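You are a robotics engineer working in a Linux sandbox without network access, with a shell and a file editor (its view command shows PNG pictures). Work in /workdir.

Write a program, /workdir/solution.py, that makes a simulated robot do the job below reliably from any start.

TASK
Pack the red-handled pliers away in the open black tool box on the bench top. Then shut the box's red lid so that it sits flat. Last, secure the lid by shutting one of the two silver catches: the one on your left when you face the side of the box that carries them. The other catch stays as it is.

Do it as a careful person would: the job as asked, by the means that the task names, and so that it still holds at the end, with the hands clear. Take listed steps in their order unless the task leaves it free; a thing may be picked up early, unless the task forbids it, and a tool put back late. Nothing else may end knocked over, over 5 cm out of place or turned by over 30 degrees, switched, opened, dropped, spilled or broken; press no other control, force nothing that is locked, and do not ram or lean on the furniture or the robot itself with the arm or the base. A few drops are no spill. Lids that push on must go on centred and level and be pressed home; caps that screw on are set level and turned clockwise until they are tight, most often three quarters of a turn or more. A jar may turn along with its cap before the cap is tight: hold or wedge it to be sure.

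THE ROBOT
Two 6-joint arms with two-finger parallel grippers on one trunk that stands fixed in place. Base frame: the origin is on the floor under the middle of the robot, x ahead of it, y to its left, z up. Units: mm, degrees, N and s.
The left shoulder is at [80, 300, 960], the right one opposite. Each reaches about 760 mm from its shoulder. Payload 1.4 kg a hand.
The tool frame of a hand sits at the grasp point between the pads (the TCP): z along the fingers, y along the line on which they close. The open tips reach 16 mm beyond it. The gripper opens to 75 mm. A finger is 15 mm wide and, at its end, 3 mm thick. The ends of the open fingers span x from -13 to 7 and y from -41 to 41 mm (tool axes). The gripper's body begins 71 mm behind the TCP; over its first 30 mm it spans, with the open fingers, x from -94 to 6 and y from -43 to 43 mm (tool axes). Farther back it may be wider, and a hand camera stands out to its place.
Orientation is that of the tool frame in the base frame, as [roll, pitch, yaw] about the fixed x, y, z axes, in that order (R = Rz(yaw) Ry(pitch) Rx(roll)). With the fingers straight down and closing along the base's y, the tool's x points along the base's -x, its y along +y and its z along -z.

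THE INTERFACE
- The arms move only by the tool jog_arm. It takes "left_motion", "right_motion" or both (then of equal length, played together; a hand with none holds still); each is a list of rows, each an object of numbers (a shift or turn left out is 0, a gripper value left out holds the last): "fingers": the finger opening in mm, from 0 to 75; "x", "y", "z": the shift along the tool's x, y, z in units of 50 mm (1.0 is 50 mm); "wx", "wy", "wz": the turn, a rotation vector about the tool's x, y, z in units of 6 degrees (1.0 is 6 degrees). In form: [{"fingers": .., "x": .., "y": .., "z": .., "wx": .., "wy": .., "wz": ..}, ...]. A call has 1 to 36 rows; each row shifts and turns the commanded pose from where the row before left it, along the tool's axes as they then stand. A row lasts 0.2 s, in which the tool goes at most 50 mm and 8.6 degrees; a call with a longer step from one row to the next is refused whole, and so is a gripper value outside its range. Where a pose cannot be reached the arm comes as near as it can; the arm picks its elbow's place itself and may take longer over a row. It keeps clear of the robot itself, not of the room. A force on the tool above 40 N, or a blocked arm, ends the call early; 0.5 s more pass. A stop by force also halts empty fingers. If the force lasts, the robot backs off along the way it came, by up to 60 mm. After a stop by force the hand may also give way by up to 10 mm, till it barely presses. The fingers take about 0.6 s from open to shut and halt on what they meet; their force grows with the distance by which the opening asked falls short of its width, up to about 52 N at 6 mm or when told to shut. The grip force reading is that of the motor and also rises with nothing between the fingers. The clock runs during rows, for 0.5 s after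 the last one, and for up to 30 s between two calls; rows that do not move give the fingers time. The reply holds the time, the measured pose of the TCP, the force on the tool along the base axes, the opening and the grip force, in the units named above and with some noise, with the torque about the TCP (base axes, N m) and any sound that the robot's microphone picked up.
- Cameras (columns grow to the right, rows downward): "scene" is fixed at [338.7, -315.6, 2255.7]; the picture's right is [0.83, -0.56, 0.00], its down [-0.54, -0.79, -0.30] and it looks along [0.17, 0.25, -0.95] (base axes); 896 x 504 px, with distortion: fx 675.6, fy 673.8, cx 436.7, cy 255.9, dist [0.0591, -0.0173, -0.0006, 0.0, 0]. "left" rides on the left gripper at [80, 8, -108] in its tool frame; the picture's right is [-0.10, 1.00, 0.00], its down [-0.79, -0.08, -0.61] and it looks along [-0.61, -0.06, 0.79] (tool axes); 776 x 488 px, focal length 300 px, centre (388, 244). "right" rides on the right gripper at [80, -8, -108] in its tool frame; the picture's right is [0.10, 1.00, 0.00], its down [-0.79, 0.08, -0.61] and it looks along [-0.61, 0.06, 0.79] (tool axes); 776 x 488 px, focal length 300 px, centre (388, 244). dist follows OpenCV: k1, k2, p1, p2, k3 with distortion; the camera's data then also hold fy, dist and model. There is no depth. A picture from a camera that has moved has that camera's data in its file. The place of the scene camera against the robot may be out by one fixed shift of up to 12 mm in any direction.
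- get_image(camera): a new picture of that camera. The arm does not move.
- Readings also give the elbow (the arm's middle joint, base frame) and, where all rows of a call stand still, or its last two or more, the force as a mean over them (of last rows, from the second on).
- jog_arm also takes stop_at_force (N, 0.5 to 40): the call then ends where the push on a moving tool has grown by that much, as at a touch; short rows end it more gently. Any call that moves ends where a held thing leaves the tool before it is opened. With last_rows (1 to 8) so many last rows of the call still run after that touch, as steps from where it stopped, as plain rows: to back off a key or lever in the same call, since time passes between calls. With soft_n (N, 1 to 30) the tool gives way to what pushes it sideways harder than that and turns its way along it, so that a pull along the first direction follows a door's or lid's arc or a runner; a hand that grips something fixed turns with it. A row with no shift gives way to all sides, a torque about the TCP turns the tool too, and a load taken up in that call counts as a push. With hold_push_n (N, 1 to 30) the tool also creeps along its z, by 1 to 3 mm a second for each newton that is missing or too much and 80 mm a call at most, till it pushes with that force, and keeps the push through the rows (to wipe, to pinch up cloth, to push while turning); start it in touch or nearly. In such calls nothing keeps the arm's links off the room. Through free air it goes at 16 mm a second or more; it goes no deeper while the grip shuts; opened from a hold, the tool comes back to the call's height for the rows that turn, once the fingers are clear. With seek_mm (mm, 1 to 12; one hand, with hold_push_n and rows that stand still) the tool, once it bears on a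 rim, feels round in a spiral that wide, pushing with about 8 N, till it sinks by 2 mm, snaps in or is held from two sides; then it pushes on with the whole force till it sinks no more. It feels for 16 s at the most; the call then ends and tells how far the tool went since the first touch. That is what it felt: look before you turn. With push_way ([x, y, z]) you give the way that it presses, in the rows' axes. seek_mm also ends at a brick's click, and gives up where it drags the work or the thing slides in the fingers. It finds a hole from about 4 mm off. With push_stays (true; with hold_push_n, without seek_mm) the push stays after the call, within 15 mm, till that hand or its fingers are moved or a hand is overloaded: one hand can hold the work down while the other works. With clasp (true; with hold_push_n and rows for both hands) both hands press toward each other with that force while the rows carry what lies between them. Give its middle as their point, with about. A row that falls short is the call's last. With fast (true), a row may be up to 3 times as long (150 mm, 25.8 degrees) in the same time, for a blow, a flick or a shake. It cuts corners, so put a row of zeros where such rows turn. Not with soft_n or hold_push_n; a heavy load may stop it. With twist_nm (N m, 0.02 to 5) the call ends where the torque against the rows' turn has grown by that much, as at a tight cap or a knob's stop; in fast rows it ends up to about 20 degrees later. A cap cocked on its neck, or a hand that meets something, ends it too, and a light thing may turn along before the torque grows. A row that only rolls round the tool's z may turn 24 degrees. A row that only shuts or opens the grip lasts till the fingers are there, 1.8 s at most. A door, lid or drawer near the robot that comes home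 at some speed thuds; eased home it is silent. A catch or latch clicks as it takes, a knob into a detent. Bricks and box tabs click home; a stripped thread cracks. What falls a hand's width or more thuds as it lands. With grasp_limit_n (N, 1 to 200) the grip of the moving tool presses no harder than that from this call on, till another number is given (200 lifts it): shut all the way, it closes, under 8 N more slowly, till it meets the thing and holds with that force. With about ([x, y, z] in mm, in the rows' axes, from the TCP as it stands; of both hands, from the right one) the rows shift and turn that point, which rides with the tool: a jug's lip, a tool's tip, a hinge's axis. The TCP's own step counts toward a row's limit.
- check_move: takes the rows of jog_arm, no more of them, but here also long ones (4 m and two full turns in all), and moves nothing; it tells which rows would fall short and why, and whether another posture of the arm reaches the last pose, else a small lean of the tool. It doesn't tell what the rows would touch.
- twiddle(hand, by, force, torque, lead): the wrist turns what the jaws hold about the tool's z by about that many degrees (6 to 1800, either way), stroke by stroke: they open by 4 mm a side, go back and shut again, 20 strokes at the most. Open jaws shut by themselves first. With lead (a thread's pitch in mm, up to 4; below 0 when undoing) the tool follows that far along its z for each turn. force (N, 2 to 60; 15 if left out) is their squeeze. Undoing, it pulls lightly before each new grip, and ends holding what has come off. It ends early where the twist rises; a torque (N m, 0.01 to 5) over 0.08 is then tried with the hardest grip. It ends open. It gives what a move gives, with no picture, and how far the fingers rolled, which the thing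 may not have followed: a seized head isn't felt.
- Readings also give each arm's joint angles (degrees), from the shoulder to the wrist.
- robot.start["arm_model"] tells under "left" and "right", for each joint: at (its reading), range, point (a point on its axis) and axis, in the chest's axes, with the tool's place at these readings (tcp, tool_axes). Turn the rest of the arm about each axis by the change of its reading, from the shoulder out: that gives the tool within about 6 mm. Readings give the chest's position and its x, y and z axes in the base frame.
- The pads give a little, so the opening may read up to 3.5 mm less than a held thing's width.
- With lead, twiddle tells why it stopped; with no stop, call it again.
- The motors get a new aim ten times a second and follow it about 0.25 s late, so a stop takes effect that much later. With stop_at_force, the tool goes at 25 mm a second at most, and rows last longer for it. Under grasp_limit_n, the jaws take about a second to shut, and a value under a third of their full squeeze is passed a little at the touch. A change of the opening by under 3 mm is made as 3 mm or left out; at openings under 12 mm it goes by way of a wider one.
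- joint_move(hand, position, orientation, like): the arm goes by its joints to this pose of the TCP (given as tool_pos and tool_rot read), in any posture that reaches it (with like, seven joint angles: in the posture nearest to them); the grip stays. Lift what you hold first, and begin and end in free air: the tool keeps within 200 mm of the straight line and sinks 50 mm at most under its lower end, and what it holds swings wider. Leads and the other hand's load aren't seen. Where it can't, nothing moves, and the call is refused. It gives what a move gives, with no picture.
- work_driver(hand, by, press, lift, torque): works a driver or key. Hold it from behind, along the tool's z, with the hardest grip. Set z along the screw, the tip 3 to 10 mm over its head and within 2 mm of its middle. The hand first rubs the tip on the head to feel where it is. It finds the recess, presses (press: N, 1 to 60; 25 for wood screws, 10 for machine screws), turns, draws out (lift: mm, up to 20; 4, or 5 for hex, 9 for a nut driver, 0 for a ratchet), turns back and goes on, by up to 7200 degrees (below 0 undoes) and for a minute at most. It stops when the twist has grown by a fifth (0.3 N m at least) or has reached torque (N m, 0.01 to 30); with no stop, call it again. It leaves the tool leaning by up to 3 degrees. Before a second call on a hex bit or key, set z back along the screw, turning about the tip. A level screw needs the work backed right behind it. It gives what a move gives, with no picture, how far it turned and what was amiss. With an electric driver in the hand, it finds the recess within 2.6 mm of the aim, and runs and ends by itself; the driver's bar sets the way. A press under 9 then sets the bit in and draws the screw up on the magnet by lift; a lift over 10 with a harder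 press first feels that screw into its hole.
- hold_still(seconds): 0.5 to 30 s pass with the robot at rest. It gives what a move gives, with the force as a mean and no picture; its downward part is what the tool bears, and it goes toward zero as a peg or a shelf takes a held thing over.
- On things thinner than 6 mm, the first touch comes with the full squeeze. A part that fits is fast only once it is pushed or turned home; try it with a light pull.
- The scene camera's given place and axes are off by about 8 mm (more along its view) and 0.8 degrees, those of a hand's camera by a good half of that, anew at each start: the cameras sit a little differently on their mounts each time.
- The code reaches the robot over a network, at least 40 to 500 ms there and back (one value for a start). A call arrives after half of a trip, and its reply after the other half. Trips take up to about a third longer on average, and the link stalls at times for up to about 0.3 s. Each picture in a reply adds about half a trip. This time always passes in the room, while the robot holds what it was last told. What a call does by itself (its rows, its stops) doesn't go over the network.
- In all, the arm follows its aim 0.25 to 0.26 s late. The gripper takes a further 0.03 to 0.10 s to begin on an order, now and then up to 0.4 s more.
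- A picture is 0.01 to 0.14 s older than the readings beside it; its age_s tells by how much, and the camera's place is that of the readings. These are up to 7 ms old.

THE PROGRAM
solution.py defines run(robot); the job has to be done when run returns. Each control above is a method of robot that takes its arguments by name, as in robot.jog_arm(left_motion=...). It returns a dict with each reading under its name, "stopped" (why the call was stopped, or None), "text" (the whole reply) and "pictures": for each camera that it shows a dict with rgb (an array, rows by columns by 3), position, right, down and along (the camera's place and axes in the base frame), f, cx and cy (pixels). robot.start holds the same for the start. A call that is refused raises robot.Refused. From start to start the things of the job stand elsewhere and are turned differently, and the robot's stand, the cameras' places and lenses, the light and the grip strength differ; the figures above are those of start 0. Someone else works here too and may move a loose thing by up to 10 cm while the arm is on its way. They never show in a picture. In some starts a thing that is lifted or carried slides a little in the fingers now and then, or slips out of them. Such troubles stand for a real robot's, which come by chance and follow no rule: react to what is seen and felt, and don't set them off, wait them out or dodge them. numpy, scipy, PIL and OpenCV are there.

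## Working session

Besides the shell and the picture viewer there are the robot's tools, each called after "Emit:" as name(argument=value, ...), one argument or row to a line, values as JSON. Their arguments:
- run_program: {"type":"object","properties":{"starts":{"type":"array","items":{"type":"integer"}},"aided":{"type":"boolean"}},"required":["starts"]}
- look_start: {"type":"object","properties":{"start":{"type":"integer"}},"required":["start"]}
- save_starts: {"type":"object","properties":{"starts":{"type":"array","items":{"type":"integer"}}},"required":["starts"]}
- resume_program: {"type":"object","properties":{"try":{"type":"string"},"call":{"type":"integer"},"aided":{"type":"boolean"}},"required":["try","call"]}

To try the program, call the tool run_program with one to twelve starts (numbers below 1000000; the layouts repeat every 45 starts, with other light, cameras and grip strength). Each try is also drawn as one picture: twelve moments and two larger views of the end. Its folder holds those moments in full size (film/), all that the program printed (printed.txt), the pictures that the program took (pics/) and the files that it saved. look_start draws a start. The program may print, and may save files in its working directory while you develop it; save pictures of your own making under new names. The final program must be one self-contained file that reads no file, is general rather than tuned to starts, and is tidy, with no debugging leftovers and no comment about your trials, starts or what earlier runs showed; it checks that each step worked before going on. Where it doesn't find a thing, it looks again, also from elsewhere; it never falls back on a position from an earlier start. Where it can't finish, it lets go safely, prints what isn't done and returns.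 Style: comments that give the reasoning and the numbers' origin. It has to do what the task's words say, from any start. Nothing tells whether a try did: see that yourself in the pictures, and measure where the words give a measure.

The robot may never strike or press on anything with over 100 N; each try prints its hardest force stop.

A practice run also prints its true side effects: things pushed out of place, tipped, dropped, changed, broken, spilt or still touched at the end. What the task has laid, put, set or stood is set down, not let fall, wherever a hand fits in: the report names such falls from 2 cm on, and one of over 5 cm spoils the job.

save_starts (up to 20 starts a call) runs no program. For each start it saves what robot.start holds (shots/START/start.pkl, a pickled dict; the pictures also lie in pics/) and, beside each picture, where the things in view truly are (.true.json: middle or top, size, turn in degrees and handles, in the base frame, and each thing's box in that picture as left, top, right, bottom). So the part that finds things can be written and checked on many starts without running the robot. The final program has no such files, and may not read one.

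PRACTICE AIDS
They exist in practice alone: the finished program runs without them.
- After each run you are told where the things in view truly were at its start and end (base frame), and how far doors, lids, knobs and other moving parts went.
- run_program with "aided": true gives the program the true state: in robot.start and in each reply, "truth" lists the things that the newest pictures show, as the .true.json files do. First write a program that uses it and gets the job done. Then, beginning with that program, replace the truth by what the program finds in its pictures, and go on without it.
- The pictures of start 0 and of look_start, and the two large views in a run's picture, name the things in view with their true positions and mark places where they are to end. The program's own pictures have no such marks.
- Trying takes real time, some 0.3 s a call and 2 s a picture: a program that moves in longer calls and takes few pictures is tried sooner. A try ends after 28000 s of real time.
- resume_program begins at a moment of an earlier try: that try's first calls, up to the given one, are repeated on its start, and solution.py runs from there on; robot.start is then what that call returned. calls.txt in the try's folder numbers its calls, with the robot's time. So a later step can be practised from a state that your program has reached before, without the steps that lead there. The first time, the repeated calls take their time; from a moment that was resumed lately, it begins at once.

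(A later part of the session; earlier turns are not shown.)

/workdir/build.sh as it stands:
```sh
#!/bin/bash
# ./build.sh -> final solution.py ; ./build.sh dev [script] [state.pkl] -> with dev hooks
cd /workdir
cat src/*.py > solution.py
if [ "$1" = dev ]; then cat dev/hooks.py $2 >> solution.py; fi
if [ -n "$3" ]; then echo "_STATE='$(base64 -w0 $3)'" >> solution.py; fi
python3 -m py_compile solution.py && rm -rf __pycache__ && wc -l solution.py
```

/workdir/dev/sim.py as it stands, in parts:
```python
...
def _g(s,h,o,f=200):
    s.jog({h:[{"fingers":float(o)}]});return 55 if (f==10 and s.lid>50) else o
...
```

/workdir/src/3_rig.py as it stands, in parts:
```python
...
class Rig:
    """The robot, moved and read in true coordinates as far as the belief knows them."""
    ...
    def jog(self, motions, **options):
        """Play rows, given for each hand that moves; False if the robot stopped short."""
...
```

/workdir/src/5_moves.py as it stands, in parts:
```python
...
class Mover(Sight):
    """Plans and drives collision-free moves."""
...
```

```bash
cd /workdir && cat src/2_vision.py dev/hooks.py dev/sim.py dev/x10.py dev/base.py show.sh
```

```text
# ---------------------------------------------------------------- pictures

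DARK, RED, GREY = 0, 1, 2


def given_pose(picture):
    pose = shift(*picture['position'])
    axes = np.column_stack([picture['right'], picture['down'], picture['along']])
    pose[:3, :3] = Rotation.from_matrix(axes).as_matrix()
    return pose


class View:
    """A picture, with maps of its darkness, redness and greyness and of where the robot hides things."""

    def __init__(self, picture):
        self.given = given_pose(picture)
        self.pose = self.given
        self.focal = np.array([picture['f'], picture.get('fy', picture['f'])], float)
        self.centre = np.array([picture['cx'], picture['cy']], float)
        self.distortion = np.array(picture.get('dist', np.zeros(5)), float)
        self.rgb = cv2.GaussianBlur(np.asarray(picture['rgb'], np.float32), (0, 0), 0.7)
        red, green, blue = np.moveaxis(self.rgb, -1, 0)
        # The maps are ratios, so the exposure drops out. The wooden bench stays under
        # a redness of about 0.12; the lid and the handles lie near 0.4.
        redness = np.clip(((red - green) / (red + green + 15) - 0.12) / 0.3, 0, 1)
        self.maps = np.stack([-np.log(red + 15), redness, 2 * (blue - red) / (blue + red + 15)])
        self.hidden = np.zeros(red.shape, np.uint8)

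    def pixels(self, points):
        """Pixels of points that are given in the camera's frame."""
        k1, k2, p1, p2, k3 = self.distortion
        x, y = np.moveaxis(np.clip(points[..., :2] / np.maximum(points[..., 2:], 5), -3, 3), -1, 0)
        r2 = np.minimum(x * x + y * y, 2)
        gain = 1 + k1 * r2 + k2 * r2 ** 2 + k3 * r2 ** 3
        bent = [x * gain + 2 * p1 * x * y + p2 * (r2 + 2 * x * x), y * gain + 2 * p2 * x * y + p1 * (r2 + 2 * y * y)]
        return np.stack(bent, -1) * self.focal + self.centre

    def project(self, points):
        return self.pixels(carry(inverse(self.pose), points))

    def on_level(self, pixels, height):
        """Where the rays of these pixels meet a level plane."""
        matrix = np.array([[self.focal[0], 0, self.centre[0]], [0, self.focal[1], self.centre[1]], [0, 0, 1]])
        flat = cv2.undistortPoints(np.asarray(pixels, float).reshape(-1, 1, 2), matrix, self.distortion)[:, 0]
        rays = np.c_[flat, np.ones(len(flat))] @ self.pose[:3, :3].T
        return self.pose[:3, 3] + rays * (height - self.pose[2, 3]) / np.minimum(rays[:, 2:], -1e-3)

    def hide(self, points, margin):
        """Mark the convex hull of these points, and so many pixels round it, as hidden."""
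        local = carry(inverse(self.pose), points)
        local = local[local[:, 2] > 15]
        if len(local) > 2:
            hull = cv2.convexHull(self.pixels(local).astype(np.int32))
            cv2.fillConvexPoly(self.hidden, hull, 1)
            cv2.polylines(self.hidden, [hull], True, 1, 2 * margin)

    def hide_balls(self, centres, radii, margin):
        spokes = np.vstack([np.eye(3), -np.eye(3), 0.58 * corners((-1, -1, -1), (1, 1, 1))])
        self.hide((centres[:, None] + radii[:, None, None] * spokes).reshape(-1, 3), margin)

    def shows(self, pixels):
        rows, columns = self.hidden.shape
        inside = ((pixels > 3) & (pixels < (columns - 4, rows - 4))).all(-1)
        column, row = np.moveaxis(np.where(inside[..., None], pixels, 0).astype(int), -1, 0)
        return inside & (self.hidden[row, column] == 0)


def corners(low, high):
    return np.array([(x, y, z) for x in (low[0], high[0]) for y in (low[1], high[1]) for z in (low[2], high[2])], float)


def sample(maps, kind, pixels):
    where = [np.broadcast_to(kind, pixels.shape[:-1]), pixels[..., 1], pixels[..., 0]]
    return ndimage.map_coordinates(maps, where, order=1, mode='nearest')


def behind(eye, points, frame, low, high):
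    """Which points a block hides from the eye."""
    eye, points = carry(inverse(frame), eye[None]), carry(inverse(frame), points)
    ray = points - eye + 1e-9
    a, b = (np.array(low) - eye) / ray, (np.array(high) - eye) / ray
    return np.maximum(np.minimum(a, b).max(-1), 0) < np.minimum(np.maximum(a, b).min(-1), 1)


def shell_edges(bottom, top, wider=0.0):
    """Points on the edges of the box's rounded 400 x 208 shell: (place, direction, two face normals)."""
    radius, up = 14, np.array([0, 0, 1.0])
    angles = np.radians(np.concatenate([90 * k + np.linspace(0, 90, 5) for k in range(4)]))
    ring = np.repeat([(1, 1, 0), (-1, 1, 0), (-1, -1, 0), (1, -1, 0)], 5, 0) * (199 - radius, 103.5 + wider - radius, 0)
    ring = ring + radius * np.c_[np.cos(angles), np.sin(angles), 0 * angles] + (0, wider, 0)
    sides = unit(np.cross(np.roll(ring, -1, 0) - ring, up))
    edges = []
    for i, (a, b) in enumerate(zip(ring, np.roll(ring, -1, 0))):
        for start, end, face in ((a + bottom * up, b + bottom * up, -up), (a + top * up, b + top * up, up),
                                 (a + bottom * up, a + top * up, sides[i - 1])):
            count = int(round(length(end - start) / 10))
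            edges += [(start + (end - start) * (k + 0.5) / count, unit(end - start), sides[i], face) for k in range(count)]
    return np.array(edges)


BODY_EDGES, LID_EDGES = shell_edges(1.3, RIM - 0.8), shell_edges(RIM, LID_TOP - 0.3, 1.2)
LID_EDGES = LID_EDGES[(np.abs(LID_EDGES[:, 0] - (0, -104, RIM)) > (140, 2, 2)).any(1)]     # keepers and a lip break that edge


def box_outline(eye, lid_angle):
    """The outlines of the dark body and the red lid, as seen from a point of the box's frame.

    An outline is (points, unit vectors that lead out of it, the map in which it shows)."""
    body = (np.eye(4), (-198, -102, 2), (198, 102, RIM - 2))
    lid = (lid_frame(lid_angle), (-198, -102, RIM + 2), (198, 102, LID_TOP - 2))
    parts = []
    for edges, frame, screen, kind in ((BODY_EDGES, body[0], lid, DARK), (LID_EDGES, lid[0], body, RED)):
        points = carry(frame, edges[:, 0])
        along, face_a, face_b = np.moveaxis(edges[:, 1:] @ frame[:3, :3].T, 1, 0)
        sight = eye - points
        keep = ((face_a * sight).sum(1) * (face_b * sight).sum(1) < 0) & ~behind(eye, points, *screen)
        keep &= length(points[:, 1:] - HINGE) > 14      # there the two parts run into each other
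        if kind == DARK:        # against the lid the body is no darker in every light
            keep &= ~behind(eye, eye + 3 * (points - eye), *screen)
        out = unit(np.cross(along, sight))
        out *= np.sign((out * (face_a + face_b)).sum(1))[:, None]
        parts.append((points[keep], out[keep], np.full(keep.sum(), kind)))
    return [np.concatenate(column) for column in zip(*parts)]


def pliers_outline(eye):
    """The outline of the pliers' two red handles and grey head, as seen from a point of their frame."""
    x = np.linspace(-80, 10, 16)
    y, radius = np.interp(x, [-80, -45, -10, 10], [20.3, 20.7, 18.3, 14.7]), np.interp(x, [-80, 0, 10], [6.3, 7, 7.7])
    points, outs = [], []
    for side in (-1, 1):
        axis = np.c_[x, side * y, 0 * x]
        sight = unit(eye - axis)
        across = unit(np.cross(np.gradient(axis, axis=0), sight))
        lengthwise = np.cross(sight, across)
        for k, out in [(slice(None), across), (slice(None), -across),
                       ([0] * 3, unit(-lengthwise[0] + np.outer([-0.5, 0, 0.5], across[0]))),
                       ([-1] * 3, 0.7 * unit(lengthwise[-1] + np.outer([-0.5, 0, 0.5], across[-1])))]:
            points.append(axis[k] + out * radius[k, None])
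            outs.append(unit(out))
    kinds = np.r_[np.full(sum(map(len, points)), RED), np.full(16, GREY)]
    x = np.linspace(42, 80, 8)
    for side in (-1, 1):
        near = side * eye[1] > 0        # the outline is the head's lower edge on the near side, its upper edge beyond
        points.append(np.c_[x, side * np.interp(x, [42, 65, 80], [12.5, 12, 8.5]), np.full(8, -3 if near else 3)])
        outs.append(np.tile((0, side, 0), (8, 1)))
    return np.vstack(points), np.vstack(outs), kinds


def fingers_outline(opening):
    """The outline of the fingers as their own camera sees it, in the tool's frame."""
    profile = np.array([(-46.2, 0, -45), (-15.6, 0, 3.7), (-3.9, 0, 16), (6, 0, 16), (6, 3, 16), (6, 7.2, -9.9), (6.3, 21.6, -45)])
    pieces = [(a + (b - a) * (k + 0.5) / count, b - a)
              for a, b, count in zip(profile, profile[1:], (10, 4, 3, 3, 8, 8)) for k in range(count)]

    def outline(eye):
        points, outs = [], []
        for side in (-1, 1):
            place, along = np.moveaxis((np.array(pieces) + [(0, opening / 2, 0), (0, 0, 0)]) * (1, side, 1), 1, 0)
            points.append(place)
            outs.append(side * unit(np.cross(eye - place, along)))
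        return np.vstack(points), np.vstack(outs), np.full(2 * len(pieces), DARK)

    return outline


class Match:
    """An outline fitted to a picture.

    place(d) gives the thing's pose in the camera's frame for so many parameters d, each
    expected to be 0 give or take 1. The result is d, what the edges alone tell about it
    (information), and how many of the outline's visible points found an edge."""

    def __init__(self, view, outline, place, count, width, screens=()):
        self.view, self.outline, self.place, self.screens = view, outline, place, screens
        self.d = np.zeros(count)
        self.information, self.found, self.share, self.seen = np.zeros((count, count)), 0, 0.0, 0
        if self.search(width):
            self.refine()

    def visible(self):
        pose = self.place(self.d)
        points, out, kind = self.outline(inverse(pose)[:3, 3])
        local = carry(pose, points)
        keep = (local[:, 2] > 30) & self.view.shows(self.view.pixels(local))
        for block in self.screens:
            keep &= ~behind(self.view.pose[:3, 3], carry(self.view.pose, local), *block)
        return points[keep], out[keep], kind[keep]

    def search(self, width):
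        """Coarse: the most contrast between so many mm inside the outline and as far outside."""
        points, out, kind = self.visible()
        if len(points) < 12:
            return False
        scale = self.view.focal[0] / np.median(carry(self.place(self.d), points)[:, 2])

        def best(width, centre, extent):
            maps = np.stack([cv2.GaussianBlur(m, (0, 0), np.clip(0.6 * width * scale, 1, 9)) for m in self.view.maps])

            def contrast(d):
                poses = self.place(d)
                inner, outer = (self.view.pixels(carry(poses, points + s * width * out)) for s in (-1, 1))
                step = np.clip(sample(maps, kind, inner) - sample(maps, kind, outer), -0.3, 0.6)
                return (step * np.where(kind == RED, 1.5, 1)).sum(-1) - 0.3 * (d * d).sum(-1)

            return maximise(contrast, centre - extent, centre + extent, 200, 8)

        # A wide band finds the outline from farther off, but other things can mislead it.
        tries = best(width, self.d, 2.5), best(width, best(2.5 * width, self.d, 3)[0], 0.8)
        self.d = max(tries, key=lambda found: found[1])[0]
        return True

    def refine(self):
        """Fine: robust least squares on the strongest edge across each point of the outline."""
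        for span in (9, 6, 4, 3, 3, 2):
            points, out, kind = self.visible()
            if len(points) < 12:
                return

            def at(d, where=points):
                return self.view.pixels(carry(self.place(d), where))

            pixels = at(self.d)
            normal = unit(at(self.d, points + out) - pixels)
            offset, strength = self.edges(pixels, normal, kind, span)
            slope = slopes(lambda d: (at(d) * normal).sum(-1), self.d, 0.01)
            step = 0 * self.d
            for _ in range(6):      # neighbouring points err alike, so each counts as 2 pixels uncertain
                weight = (strength > 0.15) / (1 + ((offset - slope @ step) * 3 / span) ** 2) ** 2 / 4
                self.information = slope.T @ (slope * weight[:, None])
                step = np.linalg.solve(self.information + np.eye(len(step)), slope.T @ (weight * offset) - self.d)
            self.d = self.d + step
        hits = (strength > 0.15) & (np.abs(offset) < 1.6)
        self.found, self.seen, self.share = hits.sum(), len(hits), hits.mean()

    def edges(self, pixels, normal, kind, span):
        offsets = np.arange(-span - 1, span + 1.1, 0.5)
        values = sample(self.view.maps, kind[:, None], pixels[:, None] + offsets[:, None] * normal[:, None])
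        drop, offsets = values[:, :-4] - values[:, 4:], offsets[2:-2]
        i = np.clip((drop * (1 - 0.4 * (offsets / span) ** 2)).argmax(1), 1, len(offsets) - 2)
        a, b, c = (drop[np.arange(len(i)), i + k] for k in (-1, 0, 1))
        return offsets[i] + 0.5 * np.clip((c - a) / (2 * np.maximum(2 * b - a - c, 1e-6)), -1, 1), b


def red_patches(view):
    """The pixels of each visible red patch, the largest first."""
    count, labels, stats, _ = cv2.connectedComponentsWithStats(((view.maps[RED] > 0.5) & (view.hidden == 0)).astype(np.uint8))
    order = 1 + np.argsort(-stats[1:, cv2.CC_STAT_AREA])
    return [np.argwhere(labels == k)[:, ::-1] for k in order[:12] if stats[k, cv2.CC_STAT_AREA] >= 25]


# ======== DEV ONLY
import threading as _th,os as _os,pickle as _pk,time as _time
_t=_th.Timer(1500,lambda:(print('WATCHDOG',flush=True),_os._exit(3)));_t.daemon=True;_t.start()
np.set_printoptions(precision=1,suppress=True,linewidth=220)
def dbg(*a):
    with open('dbg.txt','a') as f: print(*a,file=f)
def _extra(l): return [x for x in l['text'].split('\n') if x and not x.startswith(('stops so far','clock','left_','right_','chest','left joints','right joints','stopped'))]
class _Count:
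    def __init__(s,r): s._r=r;s.start=r.start;s.n=0;s.truth=r.start.get('truth');s.np=0
    def __getattr__(s,k):
        f=getattr(s._r,k)
        def g(**kw):
            s.n+=1;r=f(**kw)
            if 'truth' in r and r['truth']: s.truth=r['truth']
            return r
        return g
_ri=Rig.__init__
def _init(s,robot): _ri(s,_Count(robot))
Rig.__init__=_init
_jog=Rig.jog
def jog(s,mo,**o):
    ok=_jog(s,mo,**o);l=s.reading
    if not ok or _extra(l): dbg(f"   #{s.robot.n} {list(mo)} STOP/TEXT",l['stopped'],_extra(l))
    return ok
Rig.jog=jog
_fol=Rig.follow
def follow(s,hand,path,pace=30,push=None,**o):
    ok=_fol(s,hand,path,pace,push,**o);l=s.reading;T=tool_pose(hand,path[-1])
    dbg(f"   #{s.robot.n} t={l['clock']:.0f} {hand[0]} to",T[:3,3],'err',s.tool(hand)[:3,3]-T[:3,3],'dq',s.angles(hand)-path[-1],'F',l[hand+'_wrist_force'],'w',l[hand+'_width'],'' if push is None else ('push',np.round(np.reshape(push,(-1,3))[-1]).tolist()))
    return ok
Rig.follow=follow
_gr=Rig.grip
def grip(s,hand,*a,**o):
    w=_gr(s,hand,*a,**o);dbg(f"   #{s.robot.n} grip {hand}",a,o,'->',w,s.reading[hand+'_grip_force']);return w
Rig.grip=grip
def _overlay(view,match):
    im=(255*(np.clip(view.rgb[...,::-1],0,255)/255.)**.75).astype(np.uint8);hid=view.hidden>0;im[hid]=im[hid]*.8+(40,0,0)
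    if match is not None:
        P,o,k=match.visible()
        if len(P):
            u=view.pixels(carry(match.place(match.d),P));n=unit(view.pixels(carry(match.place(match.d),P+o))-u);off,st=match.edges(u,n,k,2)
            for a,b,c in zip(u,off,st): cv2.circle(im,tuple((a*16).astype(int).tolist()),20,(0,255,0) if abs(b)<1.6 and c>.15 else (255,0,255) if c>.15 else (0,255,255),-1,cv2.LINE_AA,4)
    return im
_ms=[]
_ob=Belief.observe
def observe(s,*a,**k):
    m,b=_ob(s,*a,**k);_ms.append((m,b));return m,b
Belief.observe=observe
def _taken(s):
    t=[m for m,b in _ms if b is s.belief];return t[0] if t else (max([m for m,b in _ms],key=lambda m:m.found) if _ms else None)
_lk=Sight.look
def look(s,camera,*a,**k):
    _ms.clear();T0=s.tool(camera) if camera in SIDE else np.eye(4);B0=s.box
    v=_lk(s,camera,*a,**k);m=_taken(s);T1=s.tool(camera) if camera in SIDE else np.eye(4)
    dbg(f" #{s.robot.n} look {camera}",v.has_box,m and (int(m.found),m.seen,m.d),'tries',len(_ms),'box',s.belief.x[BOX],'tcp-in-box moved',(inverse(s.box)@T1)[:3,3]-(inverse(B0)@T0)[:3,3],s.belief.x[OFFSETS[camera]] if camera in SIDE else '')
    cv2.imwrite(f'v{s.robot.n:03d}_{camera}.jpg',_overlay(v,m));return v
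Sight.look=look
_fp=Sight.find_pliers
def find_pliers(s,view,*a,**k):
    _ms.clear();ok=_fp(s,view,*a,**k);m=_taken(s)
    dbg(f" #{s.robot.n} pliers",ok,m and (int(m.found),m.seen),s.belief.x[PLIERS],[(t['centre'],t['yaw']) for t in (s.robot.truth or []) if t['name']=='pliers'])
    cv2.imwrite(f'v{s.robot.n:03d}_pliers.jpg',_overlay(view,m));return ok
Sight.find_pliers=find_pliers
_lm=Rig.learn_mount
def learn_mount(s,hand,views):
    _ms.clear();ok=_lm(s,hand,views);m=_taken(s);dbg(' mount',hand,ok,int(m.found),m.seen,s.belief.x[MOUNT[hand]]);return ok
Rig.learn_mount=learn_mount
def snap(s,*cams):
    for c in cams:
        r=s.robot.get_image(camera=c);cv2.imwrite(f'v{s.robot.n:03d}_snap_{c}.jpg',r['pictures'][c]['rgb'][...,::-1])
    dbg(f' #{s.robot.n} truth',*[f"{t['name'][-5:]}={t['now']}" if 'now' in t else f"{t['name'][-6:]}@{[round(v) for v in t['centre']]}/{t.get('yaw')}/{t.get('tilt')}" for t in (s.robot.truth or []) if 'centre' in t and 'right' not in t['name'] and ('box' in t['name'] or 'pliers' in t['name'])])
_st=Rig.settle
def settle(s,hand,tool,*a):
    n=s.robot.n;_st(s,hand,tool,*a);dbg(f'   #{s.robot.n} settle {s.robot.n-n}x err',s.tool(hand)[:3,3]-tool[:3,3])
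Rig.settle=settle
def keep(s,**extra):
    d={k:v for k,v in s.__dict__.items() if k not in('robot','belief')};d['reading']={k:v for k,v in s.reading.items() if k!='pictures'}
    _pk.dump((d,s.belief.x,s.belief.covariance,extra),open(f'state_{s.robot.n}.pkl','wb'));dbg('  KEPT',s.robot.n)
def resume(cls,robot):
    import base64
    d,x,c,extra=_pk.loads(base64.b64decode(_STATE));s=cls.__new__(cls);s.__dict__.update(d);s.belief=Belief(x,c);s.robot=_Count(robot);return s,extra

_fl=Sight.fit_lid
def fit_lid(s,camera):
    _ms.clear();ok=_fl(s,camera);dbg(f' #{s.robot.n} fit_lid',ok,s.lid,[(int(m.found),m.seen) for m,b in _ms],s.belief.x[BOX]);m=_taken(s);cv2.imwrite(f'v{s.robot.n:03d}_lid.jpg',_overlay(m.view,m));return ok
Sight.fit_lid=fit_lid
def _wrap(name):
    f=globals()[name]
    def g(arms,*a,**k):
        dbg('==',name,f'#{arms.robot.n}');r=f(arms,*a,**k)
        if arms.robot.truth: snap(arms,'scene')
        return r
    globals()[name]=g
for _n in ('take_lid','lower_lid','raise_catch','press_catch','shut_catch','hold_box','nudge','pick_up','hand_over','lay_in_box'):
    if _n in globals(): _wrap(_n)

_sq=Rig.squeeze
def squeeze(s,forces):
    ok=_sq(s,forces);dbg(f'   #{s.robot.n} squeeze',*[(h,round(float(length(f))),carry(inverse(s.box)@s.tool(h),[(0,0,16)])[0]) for h,f in forces.items()]);return ok
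Rig.squeeze=squeeze
# kinematic dry run of solution.py: rows move an ideal arm; pictures are the start's
import sys,os,pickle,json,time,numpy as np
os.makedirs('/tmp/dry',exist_ok=True);os.chdir('/tmp/dry');open('dbg.txt','w')
exec(open('/workdir/solution.py').read())
class Dry:
    Refused=RuntimeError
    def __init__(s,n):
        s.start=pickle.load(open(f'/workdir/shots/{n}/start.pkl','rb'));s.start['truth']=json.load(open(f'/workdir/shots/{n}/pics/000_scene.true.json'))['things'];s.r=dict(s.start,stopped=None,text='');s.n=0
    def T(s,h):
        T=shift(*s.r[h+'_tool_pos']);T[:3,:3]=Rotation.from_euler('xyz',s.r[h+'_tool_rot'],degrees=True).as_matrix();return T
    def jog_arm(s,**k):
        s.n+=1;assert s.n<3000
        for h in SIDE:
            T=s.T(h);rows=k.get(h+'_motion',[]);assert len(rows)<=36
            for r in rows:
                d=np.array([r.get(a,0) for a in('x','y','z','wx','wy','wz')])*(50,50,50,6,6,6);assert length(d[:3])<=50 and length(d[3:])<=8.6,d
                T=T@displacement(d);s.r[h+'_width']=r.get('fingers',s.r[h+'_width'])
            s.r[h+'_tool_pos']=T[:3,3].tolist();s.r[h+'_tool_rot']=Rotation.from_matrix(T[:3,:3]).as_euler('xyz',degrees=True).tolist();s.r['clock']+=.2*len(rows)
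        return dict(s.r)
    def hold_still(s,**k): return dict(s.r)
    def get_image(s,camera):
        s.n+=1;assert s.n<3000;p=dict(s.start['pictures'][camera])
        if camera in SIDE:
            T0=shift(*s.start[camera+'_tool_pos']);T0[:3,:3]=Rotation.from_euler('xyz',s.start[camera+'_tool_rot'],degrees=True).as_matrix()
            C=s.T(camera)@inverse(T0)@given_pose(p);p.update(position=C[:3,3],right=C[:3,0],down=C[:3,1],along=C[:3,2],rgb=0*p['rgb']+100)
        return dict(pictures={camera:p},stopped=None,text='')
Mover.calibrate=lambda s,h:None
def _g(s,h,o,f=200):
    s.jog({h:[{"fingers":float(o)}]});return 55 if (f==10 and s.lid>50) else o
Mover.grip=_g
Mover.fit_lid=lambda s,c:True
for n in sys.argv[1:]:
    t=time.time();run(Dry(int(n)));print(n,'dry ok',round(time.time()-t,1))
def run(robot):
    m=Mover(robot);m.find_box()
    for h in ('right','left'):
        m.calibrate(h)
        if h=='right': m.park(h)
    try:
        shut_lid(m);keep(m);shut_catch(m)
        for h in SIDE: m.park(h)
    except Trouble as e: dbg('TROUBLE',e);print(e)
import glob,os,pickle,json,time,sys
for _f in sorted(glob.glob('/workdir/src/*.py')): exec(compile(open(_f).read(),_f,'exec'))
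np.set_printoptions(precision=1,suppress=True,linewidth=200)
def truebox(things):
    lid=[x for x in things if x['name']=='tool box lid'][0]
    ax=-np.array(lid['axis']); yaw=np.degrees(np.arctan2(ax[1],ax[0]))
    cs=[x for x in things if x['name']=='tool box left catch']
    if cs:
        d=np.array(lid['pivot'])-cs[0]['pivot'];y2=np.degrees(np.arctan2(d[1],d[0])-np.arctan2(214,112));yaw=(yaw+y2)/2
    p=np.array(lid['pivot'])-carry(turn('z',yaw),[(0,106,123)])[0];return np.r_[p[:2],yaw]
def truepliers(things):
    T=[x for x in things if x['name']=='pliers']
    return np.r_[T[0]['centre'][:2],T[0]['yaw']] if T else None
def things(s): return json.load(open(f'/workdir/shots/{s}/pics/000_scene.true.json'))['things']
def wrap(d): d=np.array(d,float);d[2]=(d[2]+180)%360-180;return d
class Fake:
    def __init__(s,n):
        s.start=pickle.load(open(f'/workdir/shots/{n}/start.pkl','rb'));s.start['truth']=things(n);s.start.setdefault('stopped',None);s.start.setdefault('text','');s.n=0
    def __getattr__(s,k):
        def f(**kw):
            s.n+=1;return s.start
        return f
def overlay(view,match,sc=1):
    im=cv2.resize((255*(view.rgb[...,::-1]/255.)**.75).astype(np.uint8),None,fx=sc,fy=sc,interpolation=cv2.INTER_CUBIC)
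    hid=cv2.resize(view.hidden,None,fx=sc,fy=sc,interpolation=cv2.INTER_NEAREST)>0;im[hid]=im[hid]*.7+(60,0,0)
    P,o,k=match.visible()
    if len(P):
        u=view.pixels(carry(match.place(match.d),P));n=unit(view.pixels(carry(match.place(match.d),P+o))-u);off,st=match.edges(u,n,k,2)
        for a,b,c in zip(u,off,st): cv2.circle(im,tuple((((a+.5)*sc-.5)*16).astype(int).tolist()),20,(0,255,0) if abs(b)<1.6 and c>.15 else (255,0,255) if c>.15 else (0,255,255),-1,cv2.LINE_AA,4)
    return im
#!/bin/bash
# show.sh run from-pattern [width]
f=/workdir/runs/$1/dbg.txt; n=$(grep -n -m1 "$2" $f | cut -d: -f1)
tail -n +${n:-1} $f | sed -e 's/, None, None//g' -e "s/('ight catch[^)]*),*//" -e 's/dq \[[^]]*\]//' -e 's/array//g' -e 's/  */ /g' -e 's/\.0\([],)]\)/\1/g' -e 's/tcp-in-box //' | cut -c1-${3:-150}
```

```bash
cd /workdir; ls runs | tail -20; nproc; free -g
```

```text
016_start18
017_start12
017_start18
018_start18
019_start12
020_start16
020_start18
020_start2
020_start20
020_start22
020_start28
021_start12
022_start2
022_start20
022_start22
022_start28
023_start2
023_start20
023_start22
023_start28
2
               total        used        free      shared  buff/cache   available
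Mem:               3           0           3           0           0           3
Swap:              0           0           0
```

```bash
cd /workdir && python3 - <<'E'
s=open('dev/sim.py').read()
s=s.replace('''def _g(s,h,o,f=200):
    s.jog({h:[{"fingers":float(o)}]});return 55 if (f==10 and s.lid>50) else o''','''def _g(s,h,o,f=200):
    s.jog({h:[{"fingers":float(o)}]})
    import inspect
    names=[fr.function for fr in inspect.stack()[:5]]
    if o==0 and 'take_lid' in names: return 55
    return o''')
open('dev/sim.py','w').write(s)
E
./build.sh dev dev/x10.py && timeout 500 python3 dev/sim.py 20 && tail -50 /tmp/dry/dbg.txt | cut -c1-170
```

```text
1231 solution.py
the lid is not felt where it would lie if it were flat
20 dry ok 6.2
 #1 look scene True (170, 196, array([ 1.2,  0.5, -1.1,  2.6,  0.6,  2.5])) tries 7 box [681.3 -51.8  17.2] tcp-in-box moved [-635.6  250.7    0. ] 
   #2 t=2 l to [379.7 302.9 995.8] err [-0.6  0.3  3.9] dq [-0.1 -0.4 -0.4  0.4 -0.  -0.1] F [-0.2, -0.2, -0.2] w 75.0 
   #3 t=3 r to [ 378.4 -298.6  994.2] err [-0.6  0.1  3.9] dq [ 0.  -0.4 -0.4  0.4  0.   0. ] F [1.2, -0.2, 0.1] w 75.0 
 #4 look scene True (169, 196, array([ 0.1, -0.2,  0.2,  1.1,  0.3, -0. ])) tries 1 box [683.6 -55.9  17.3] tcp-in-box moved [-0.6  5.4  0. ] 
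   #5 t=5 r to [ 270. -340. 1010.] err [-0.3 -1.6 -0.2] dq [-0.2 -0.4  0.4 -0.4  0.3 -0.3] F [1.2, -0.2, 0.1] w 75.0 
== take_lid #5
   #7 t=8 l to [ 392.5   36.7 1132.3] err [-0.1 -1.  -4.1] dq [ 0.2  0.4  0.4 -0.4  0.3 -0.3] F [-0.2, -0.2, -0.2] w 75.0 
 #8 look left False (0, 36, array([0., 0., 0., 0., 0., 0.])) tries 1 box [683.6 -55.9  17.3] tcp-in-box moved [0. 0. 0.] [0. 0. 0. 0. 0. 0.]
   #9 t=10 l to [ 411.6   42.  1129.9] err [ 1.4 -0.8 -4.5] dq [-0.1  0.4  0.3 -0.4 -0.3 -0.3] F [-0.2, -0.2, -0.2] w 75.0 
   #13 settle 4x err [  1.2   0.4 -11.4]
   #14 t=16 l to [ 445.1   51.2 1125.7] err [ 2.8 -1.5 -4.6] dq [-0.2  0.8 -0.2 -0.  -0.4 -0.3] F [-0.2, -0.2, -0.2] w 75.0 
 #16 truth pliers@[660, -310, 868]/19.0/1 x lid=105.0 catch=90.0 ol box@[691, -36, 921]/18.0/0
== lower_lid #16
   #17 t=22 l to [ 507.9 -151.1 1046.5] err [ 0.5 -2.9 -8.3] dq [ 0.1  0.8 -0.2  0.8 -0.4 -0.3] F [-0.2, -0.2, -0.2] w 0.0 
   #18 settle 1x err [ 0.4  0.9 -0.3]
   #20 t=25 l to [ 464.5 -155.7 1031.4] err [-0.3 -0.8 -6.6] dq [ 0.   0.3  0.6  0.1 -0.3 -0.3] F [-0.2, -0.2, -0.2] w 60.0 
 #22 truth pliers@[660, -310, 868]/19.0/1 x lid=105.0 catch=90.0 ol box@[691, -36, 921]/18.0/0
   #23 t=27 l to [ 345.5  -88.  1097.1] err [-1.6  0.6  2.3] dq [ 0.2 -0.4 -0.1  0.4 -0.3  0.3] F [-0.2, -0.2, -0.2] w 0.0 
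 #24 look left False (0, 130, array([0., 0., 0., 0., 0., 0.])) tries 1 box [683.6 -55.9  17.3] tcp-in-box moved [0. 0. 0.] [0. 0. 0. 0. 0. 0.]
  KEPT 24
== shut_catch #24
== hold_box #24
   #26 t=32 l to [ 546.4  -33.8 1086.4] err [-0.6  0.9 -7.6] dq [-0.1  0.4  0.4  0.4 -0.3  0.3] F [-0.2, -0.2, -0.2] w 0.0 
 #27 look left False (0, 109, array([0., 0., 0., 0., 0., 0.])) tries 1 box [683.6 -55.9  17.3] tcp-in-box moved [0. 0. 0.] [0. 0. 0. 0. 0. 0.]
   #28 t=35 l to [ 546.4  -33.8 1046.4] err [ -9.6   7.3 -31.4] dq [ 0.2  1.2  1.5  3.2  1.  -0.5] F [-0.2, -0.2, -0.2] w 0.0 ('push', [0.0, 0.0, -4.0])
   #29 t=37 l to [ 536.8  -26.5 1015. ] err [-17.5   4.3 -56.4] dq [ 0.8  3.4  2.6  3.1  0.9 -0.5] F [-0.2, -0.2, -0.2] w 0.0 ('push', [2.0, -3.0, -9.0])
TROUBLE the lid is not felt where it would lie if it were flat
```

```bash
cd /workdir && python3 - <<'E'
s=open('dev/sim.py').read()
s=s.replace("Mover.fit_lid=","""_f0=Rig.follow
Rig.follow=lambda s,h,p,pace=30,push=None,**k:_f0(s,h,p,pace,None,**k)
Rig.settle=lambda s,*a,**k:None
Mover.fit_lid=""")
open('dev/sim.py','w').write(s)
E
timeout 500 python3 dev/sim.py 20 2 && tail -30 /tmp/dry/dbg.txt | cut -c1-170
```

```text
the catch did not click home
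20 dry ok 12.0
the catch did not click home
2 dry ok 12.1
== hold_box #47
   #49 t=107 l to [ 551.3   -8.  1086.3] err [ 2.  -0.4 -3. ] dq [-0.2  0.4  0.  -0.4 -0.3  0.3] F [-0.6, 0.3, 0.1] w 0.0 
 #50 look left False (0, 92, array([0., 0., 0., 0., 0., 0.])) tries 1 box [699.6 -45.7   9.5] tcp-in-box moved [0. 0. 0.] [0. 0. 0. 0. 0. 0.]
   #51 t=109 l to [ 551.3   -8.  1046.3] err [-0.2 -0.5  2.3] dq [ 0.1 -0.4  0.4 -0.4  0.3 -0.3] F [-0.6, 0.3, 0.1] w 0.0 
   #52 t=110 l to [ 551.1   -8.4 1048.6] err [-0.2 -0.5  2.3] dq [ 0.1 -0.4  0.4 -0.4  0.3 -0.3] F [-0.6, 0.3, 0.1] w 0.0 
 #53 truth pliers@[691, -287, 868]/-6.0/1 x lid=105.0 catch=90.0 ol box@[692, -43, 921]/10.0/0
== raise_catch #53
   #55 t=113 r to [ 580.  -275.   929.4] err [ 1.5 -1.4 -0.4] dq [-0.2  0.4 -0.4 -0.4 -0.3  0.3] F [-0.1, 0.8, -0.2] w 0.0 
 #56 look right False (0, 81, array([0., 0., 0., 0., 0., 0.])) tries 1 box [699.6 -45.7   9.5] tcp-in-box moved [0. 0. 0.] [0. 0. 0. 0. 0. 0.]
   #57 t=115 r to [ 609.3 -225.3  913. ] err [ 2.2  0.9 -1.5] dq [ 0.1  0.4 -0.4 -0.4  0.3  0.3] F [-0.1, 0.8, -0.2] w 0.0 
   #58 t=118 r to [ 606.2 -203.6  994. ] err [-0.1  1.4 -4.7] dq [ 0.1  0.4  0.4 -0.4  0.3  0.3] F [-0.1, 0.8, -0.2] w 0.0 
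   #59 t=119 r to [ 608.5 -217.3  993. ] err [ 0.3 -1.4 -1.9] dq [-0.2  0.4 -0.4  0.1 -0.3  0.3] F [-0.1, 0.8, -0.2] w 0.0 
 #60 truth pliers@[691, -287, 868]/-6.0/1 x lid=105.0 catch=90.0 ol box@[692, -43, 921]/10.0/0
== press_catch #60
   #61 t=120 r to [ 608.7 -218.3 1006.9] err [ 1.4 -0.3  5.1] dq [-0.  -0.4 -0.4  0.4  0.3 -0.3] F [-0.1, 0.8, -0.2] w 0.0 
   #62 t=122 r to [ 606.4 -204.5 1007.9] err [-0.4  1.4  1.7] dq [ 0.1 -0.4  0.4 -0.   0.3 -0.3] F [-0.1, 0.8, -0.2] w 0.0 
   #63 squeeze ('left', 10, array([-135.1,   49. ,  182.8])) ('right', 9, array([-109.3, -126.6,  151.4]))
   #64 squeeze ('left', 15, array([-135.1,   49. ,  182.8])) ('right', 13, array([-109.3, -126.6,  151.4]))
   #65 squeeze ('left', 21, array([-135.1,   49. ,  182.8])) ('right', 17, array([-109.3, -126.6,  151.4]))
   #66 squeeze ('left', 23, array([-135.1,   49. ,  182.8])) ('right', 21, array([-109.3, -126.6,  151.4]))
   #67 squeeze ('left', 23, array([-135.1,   49. ,  182.8])) ('right', 25, array([-109.3, -126.6,  151.4]))
   #68 t=172 r to [ 606.  -203.1 1009.6] err [-0.5  1.4  1.7] dq [ 0.2 -0.4  0.4 -0.   0.3 -0.3] F [-0.1, 0.8, -0.2] w 0.0 
   #69 t=174 r to [ 584.1 -246.9 1008.7] err [-2.  -0.9  2.1] dq [-0.2 -0.4  0.4 -0.4 -0.3  0.3] F [-0.1, 0.8, -0.2] w 0.0 
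 #70 truth pliers@[691, -287, 868]/-6.0/1 x lid=105.0 catch=90.0 ol box@[692, -43, 921]/10.0/0
   #71 t=175 l to [ 550.9   -8.9 1050.9] err [-0.2 -0.5  2.3] dq [ 0.1 -0.4  0.4 -0.4  0.3 -0.3] F [-0.6, 0.3, 0.1] w 0.0 
   #72 t=177 l to [ 527.2   24.5 1081.6] err [-2.4  1.9  0.3] dq [-0.2 -0.4  0.4  0.4 -0.3 -0.3] F [-0.6, 0.3, 0.1] w 0.0 
   #73 t=181 r to [ 270. -340. 1010.] err [-3.6  0.1 -0.2] dq [ 0.1 -0.4  0.4  0.4  0.3 -0.3] F [-0.1, 0.8, -0.2] w 0.0 
   #74 t=185 l to [ 345.1  -50.  1104.8] err [-0.7 -0.7  6.1] dq [ 0.2 -0.4 -0.4 -0.4  0.3 -0.3] F [-0.6, 0.3, 0.1] w 0.0 
 #75 look left False (0, 141, array([0., 0., 0., 0., 0., 0.])) tries 1 box [699.6 -45.7   9.5] tcp-in-box moved [0. 0. 0.] [0. 0. 0. 0. 0. 0.]
TROUBLE the catch did not click home
```

Emit:
run_program(
  starts=[20,22,2,28],
  aided=true,
)

```text
start 20: the program ran to its end; ended at 228 s after 105 calls; force stops 0; side effects: none; picture: runs/024_start20/film.png
truly, at the start (base frame, mm): pliers middle [660.0, -310.0, 868.0], turned 19.0 degrees; tool box top [691.0, -36.0, 863.0], turned 18.0 degrees; tool box lid middle [637.0, 131.0, 1078.0], turned to 105.0 degrees (shut 0.0, open 105.0); tool box left catch middle [628.0, -206.0, 939.0], turned to 90.0 degrees (shut 0.0, open 90.0); rubber mallet middle [650.0, 350.0, 889.0], turned -80.0 degrees; tool box middle [691.0, -36.0, 921.0], turned 18.0 degrees; oily hose clamp middle [680.0, -576.0, 866.0], turned 0.0 degrees; vice screw bar middle [465.0, 700.0, 906.0], turned to -0.0 degrees (shut 0.0, open 200.0); vice jaw middle [540.0, 700.0, 930.0], slid to -0.0 (shut 0.0, open 80.0)
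truly, at the end (base frame, mm): pliers middle [660.0, -310.0, 868.0], turned 19.0 degrees; tool box lid middle [698.0, 3.0, 1026.0], turned to -0.0 degrees (shut 0.0, open 105.0); tool box left catch middle [616.0, -138.0, 985.0], turned to 3.6 degrees (shut 0.0, open 90.0); tool box middle [697.0, 7.0, 921.0], turned 13.0 degrees
truly, parts that move: tool box lid turns from 0 (shut) to 105 (open) degrees: 105 at the start, -0 to 105 on the way, -0 at the end; tool box left catch turns from 0 (shut) to 90 (open) degrees: 90 at the start, 3.3 to 90 on the way, 3.6 at the end; vice screw bar turns from 0 (shut) to 200 (open) degrees: -0 at the start, -0 to -0 on the way, -0 at the end; vice jaw slides from 0 (shut) to 80 (open) mm: -0 at the start, -0 to -0 on the way, -0 at the end; tool box right catch turns from 0 (shut) to 90 (open) degrees: 90 at the start, 90 to 90 on the way, 90 at the end
the catch did not click home

start 22: the program ran to its end; ended at 231 s after 99 calls; force stops 0; side effects: none; picture: runs/024_start22/film.png
truly, at the start (base frame, mm): pliers middle [670.0, -185.0, 868.0], turned -127.0 degrees; tool box top [707.0, 194.0, 863.0], turned 18.0 degrees; tool box lid middle [654.0, 361.0, 1078.0], turned to 105.0 degrees (shut 0.0, open 105.0); tool box left catch middle [643.0, 24.0, 939.0], turned to 90.0 degrees (shut 0.0, open 90.0); oily hose clamp middle [680.0, -376.0, 866.0], turned 0.0 degrees; oily hose clamp middle [680.0, -506.0, 866.0], turned 0.0 degrees; rubber mallet middle [650.0, 550.0, 889.0], turned -80.0 degrees; greasy bearing middle [600.0, -650.0, 866.0], turned 0.0 degrees; tool box middle [707.0, 194.0, 921.0], turned 18.0 degrees
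truly, at the end (base frame, mm): pliers middle [670.0, -185.0, 868.0], turned -127.0 degrees; tool box lid middle [699.0, 231.0, 1026.0], turned to -0.0 degrees (shut 0.0, open 105.0); tool box left catch middle [608.0, 96.0, 985.0], turned to 3.6 degrees (shut 0.0, open 90.0); tool box middle [698.0, 235.0, 921.0], turned 10.0 degrees; oily hose clamp middle [680.0, -376.0, 866.0], turned 0.0 degrees
truly, parts that move: tool box lid turns from 0 (shut) to 105 (open) degrees: 105 at the start, -0 to 105 on the way, -0 at the end; tool box left catch turns from 0 (shut) to 90 (open) degrees: 90 at the start, 3.2 to 90 on the way, 3.6 at the end; tool box right catch turns from 0 (shut) to 90 (open) degrees: 90 at the start, 90 to 90 on the way, 90 at the end
the catch did not click home

start 2: the program ran to its end; ended at 246 s after 100 calls; force stops 0; side effects: none; picture: runs/024_start2/film.png
truly, at the start (base frame, mm): pliers middle [691.0, -287.0, 868.0], turned -6.0 degrees; tool box top [692.0, -43.0, 863.0], turned 10.0 degrees; tool box lid middle [663.0, 130.0, 1078.0], turned to 105.0 degrees (shut 0.0, open 105.0); tool box left catch middle [605.0, -203.0, 939.0], turned to 90.0 degrees (shut 0.0, open 90.0); rubber mallet middle [650.0, 350.0, 889.0], turned -80.0 degrees; tool box middle [692.0, -43.0, 921.0], turned 10.0 degrees; oily hose clamp middle [680.0, -576.0, 866.0], turned 0.0 degrees; vice screw bar middle [465.0, 700.0, 906.0], turned to -0.0 degrees (shut 0.0, open 200.0); vice jaw middle [540.0, 700.0, 930.0], slid to -0.0 (shut 0.0, open 80.0)
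truly, at the end (base frame, mm): pliers middle [691.0, -287.0, 868.0], turned -6.0 degrees; tool box lid middle [690.0, -12.0, 1026.0], turned to -0.0 degrees (shut 0.0, open 105.0); tool box left catch middle [584.0, -136.0, 985.0], turned to 3.6 degrees (shut 0.0, open 90.0); tool box middle [690.0, -8.0, 921.0], turned 3.0 degrees
truly, parts that move: tool box lid turns from 0 (shut) to 105 (open) degrees: 105 at the start, -0 to 105 on the way, -0 at the end; tool box left catch turns from 0 (shut) to 90 (open) degrees: 90 at the start, 3.4 to 90 on the way, 3.6 at the end; vice screw bar turns from 0 (shut) to 200 (open) degrees: -0 at the start, -0 to -0 on the way, -0 at the end; vice jaw slides from 0 (shut) to 80 (open) mm: -0 at the start, -0 to -0 on the way, -0 at the end; tool box right catch turns from 0 (shut) to 90 (open) degrees: 90 at the start, 90 to 90 on the way, 90 at the end
the catch did not click home

start 28: the program ran to its end; ended at 268 s after 106 calls; force stops 0; side effects: tool box was pushed out of place; picture: runs/024_start28/film.png
truly, at the start (base frame, mm): pliers middle [624.0, -259.0, 868.0], turned 47.0 degrees; tool box top [714.0, 10.0, 863.0], turned 14.0 degrees; tool box lid middle [672.0, 180.0, 1078.0], turned to 105.0 degrees (shut 0.0, open 105.0); tool box left catch middle [640.0, -156.0, 939.0], turned to 90.0 degrees (shut 0.0, open 90.0); rubber mallet middle [650.0, 450.0, 889.0], turned -80.0 degrees; oily hose clamp middle [680.0, -476.0, 866.0], turned 0.0 degrees; oily hose clamp middle [680.0, -606.0, 866.0], turned 0.0 degrees; tool box middle [714.0, 10.0, 921.0], turned 14.0 degrees
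truly, at the end (base frame, mm): pliers middle [624.0, -259.0, 868.0], turned 47.0 degrees; tool box lid middle [723.0, 58.0, 1026.0], turned to -0.0 degrees (shut 0.0, open 105.0); tool box left catch middle [627.0, -74.0, 985.0], turned to 3.6 degrees (shut 0.0, open 90.0); tool box middle [722.0, 62.0, 921.0], turned 8.0 degrees
truly, parts that move: tool box lid turns from 0 (shut) to 105 (open) degrees: 105 at the start, -0 to 105 on the way, -0 at the end; tool box left catch turns from 0 (shut) to 90 (open) degrees: 90 at the start, 3.3 to 90 on the way, 3.6 at the end; tool box right catch turns from 0 (shut) to 90 (open) degrees: 90 at the start, 90 to 90 on the way, 90 at the end
the catch did not click home
```

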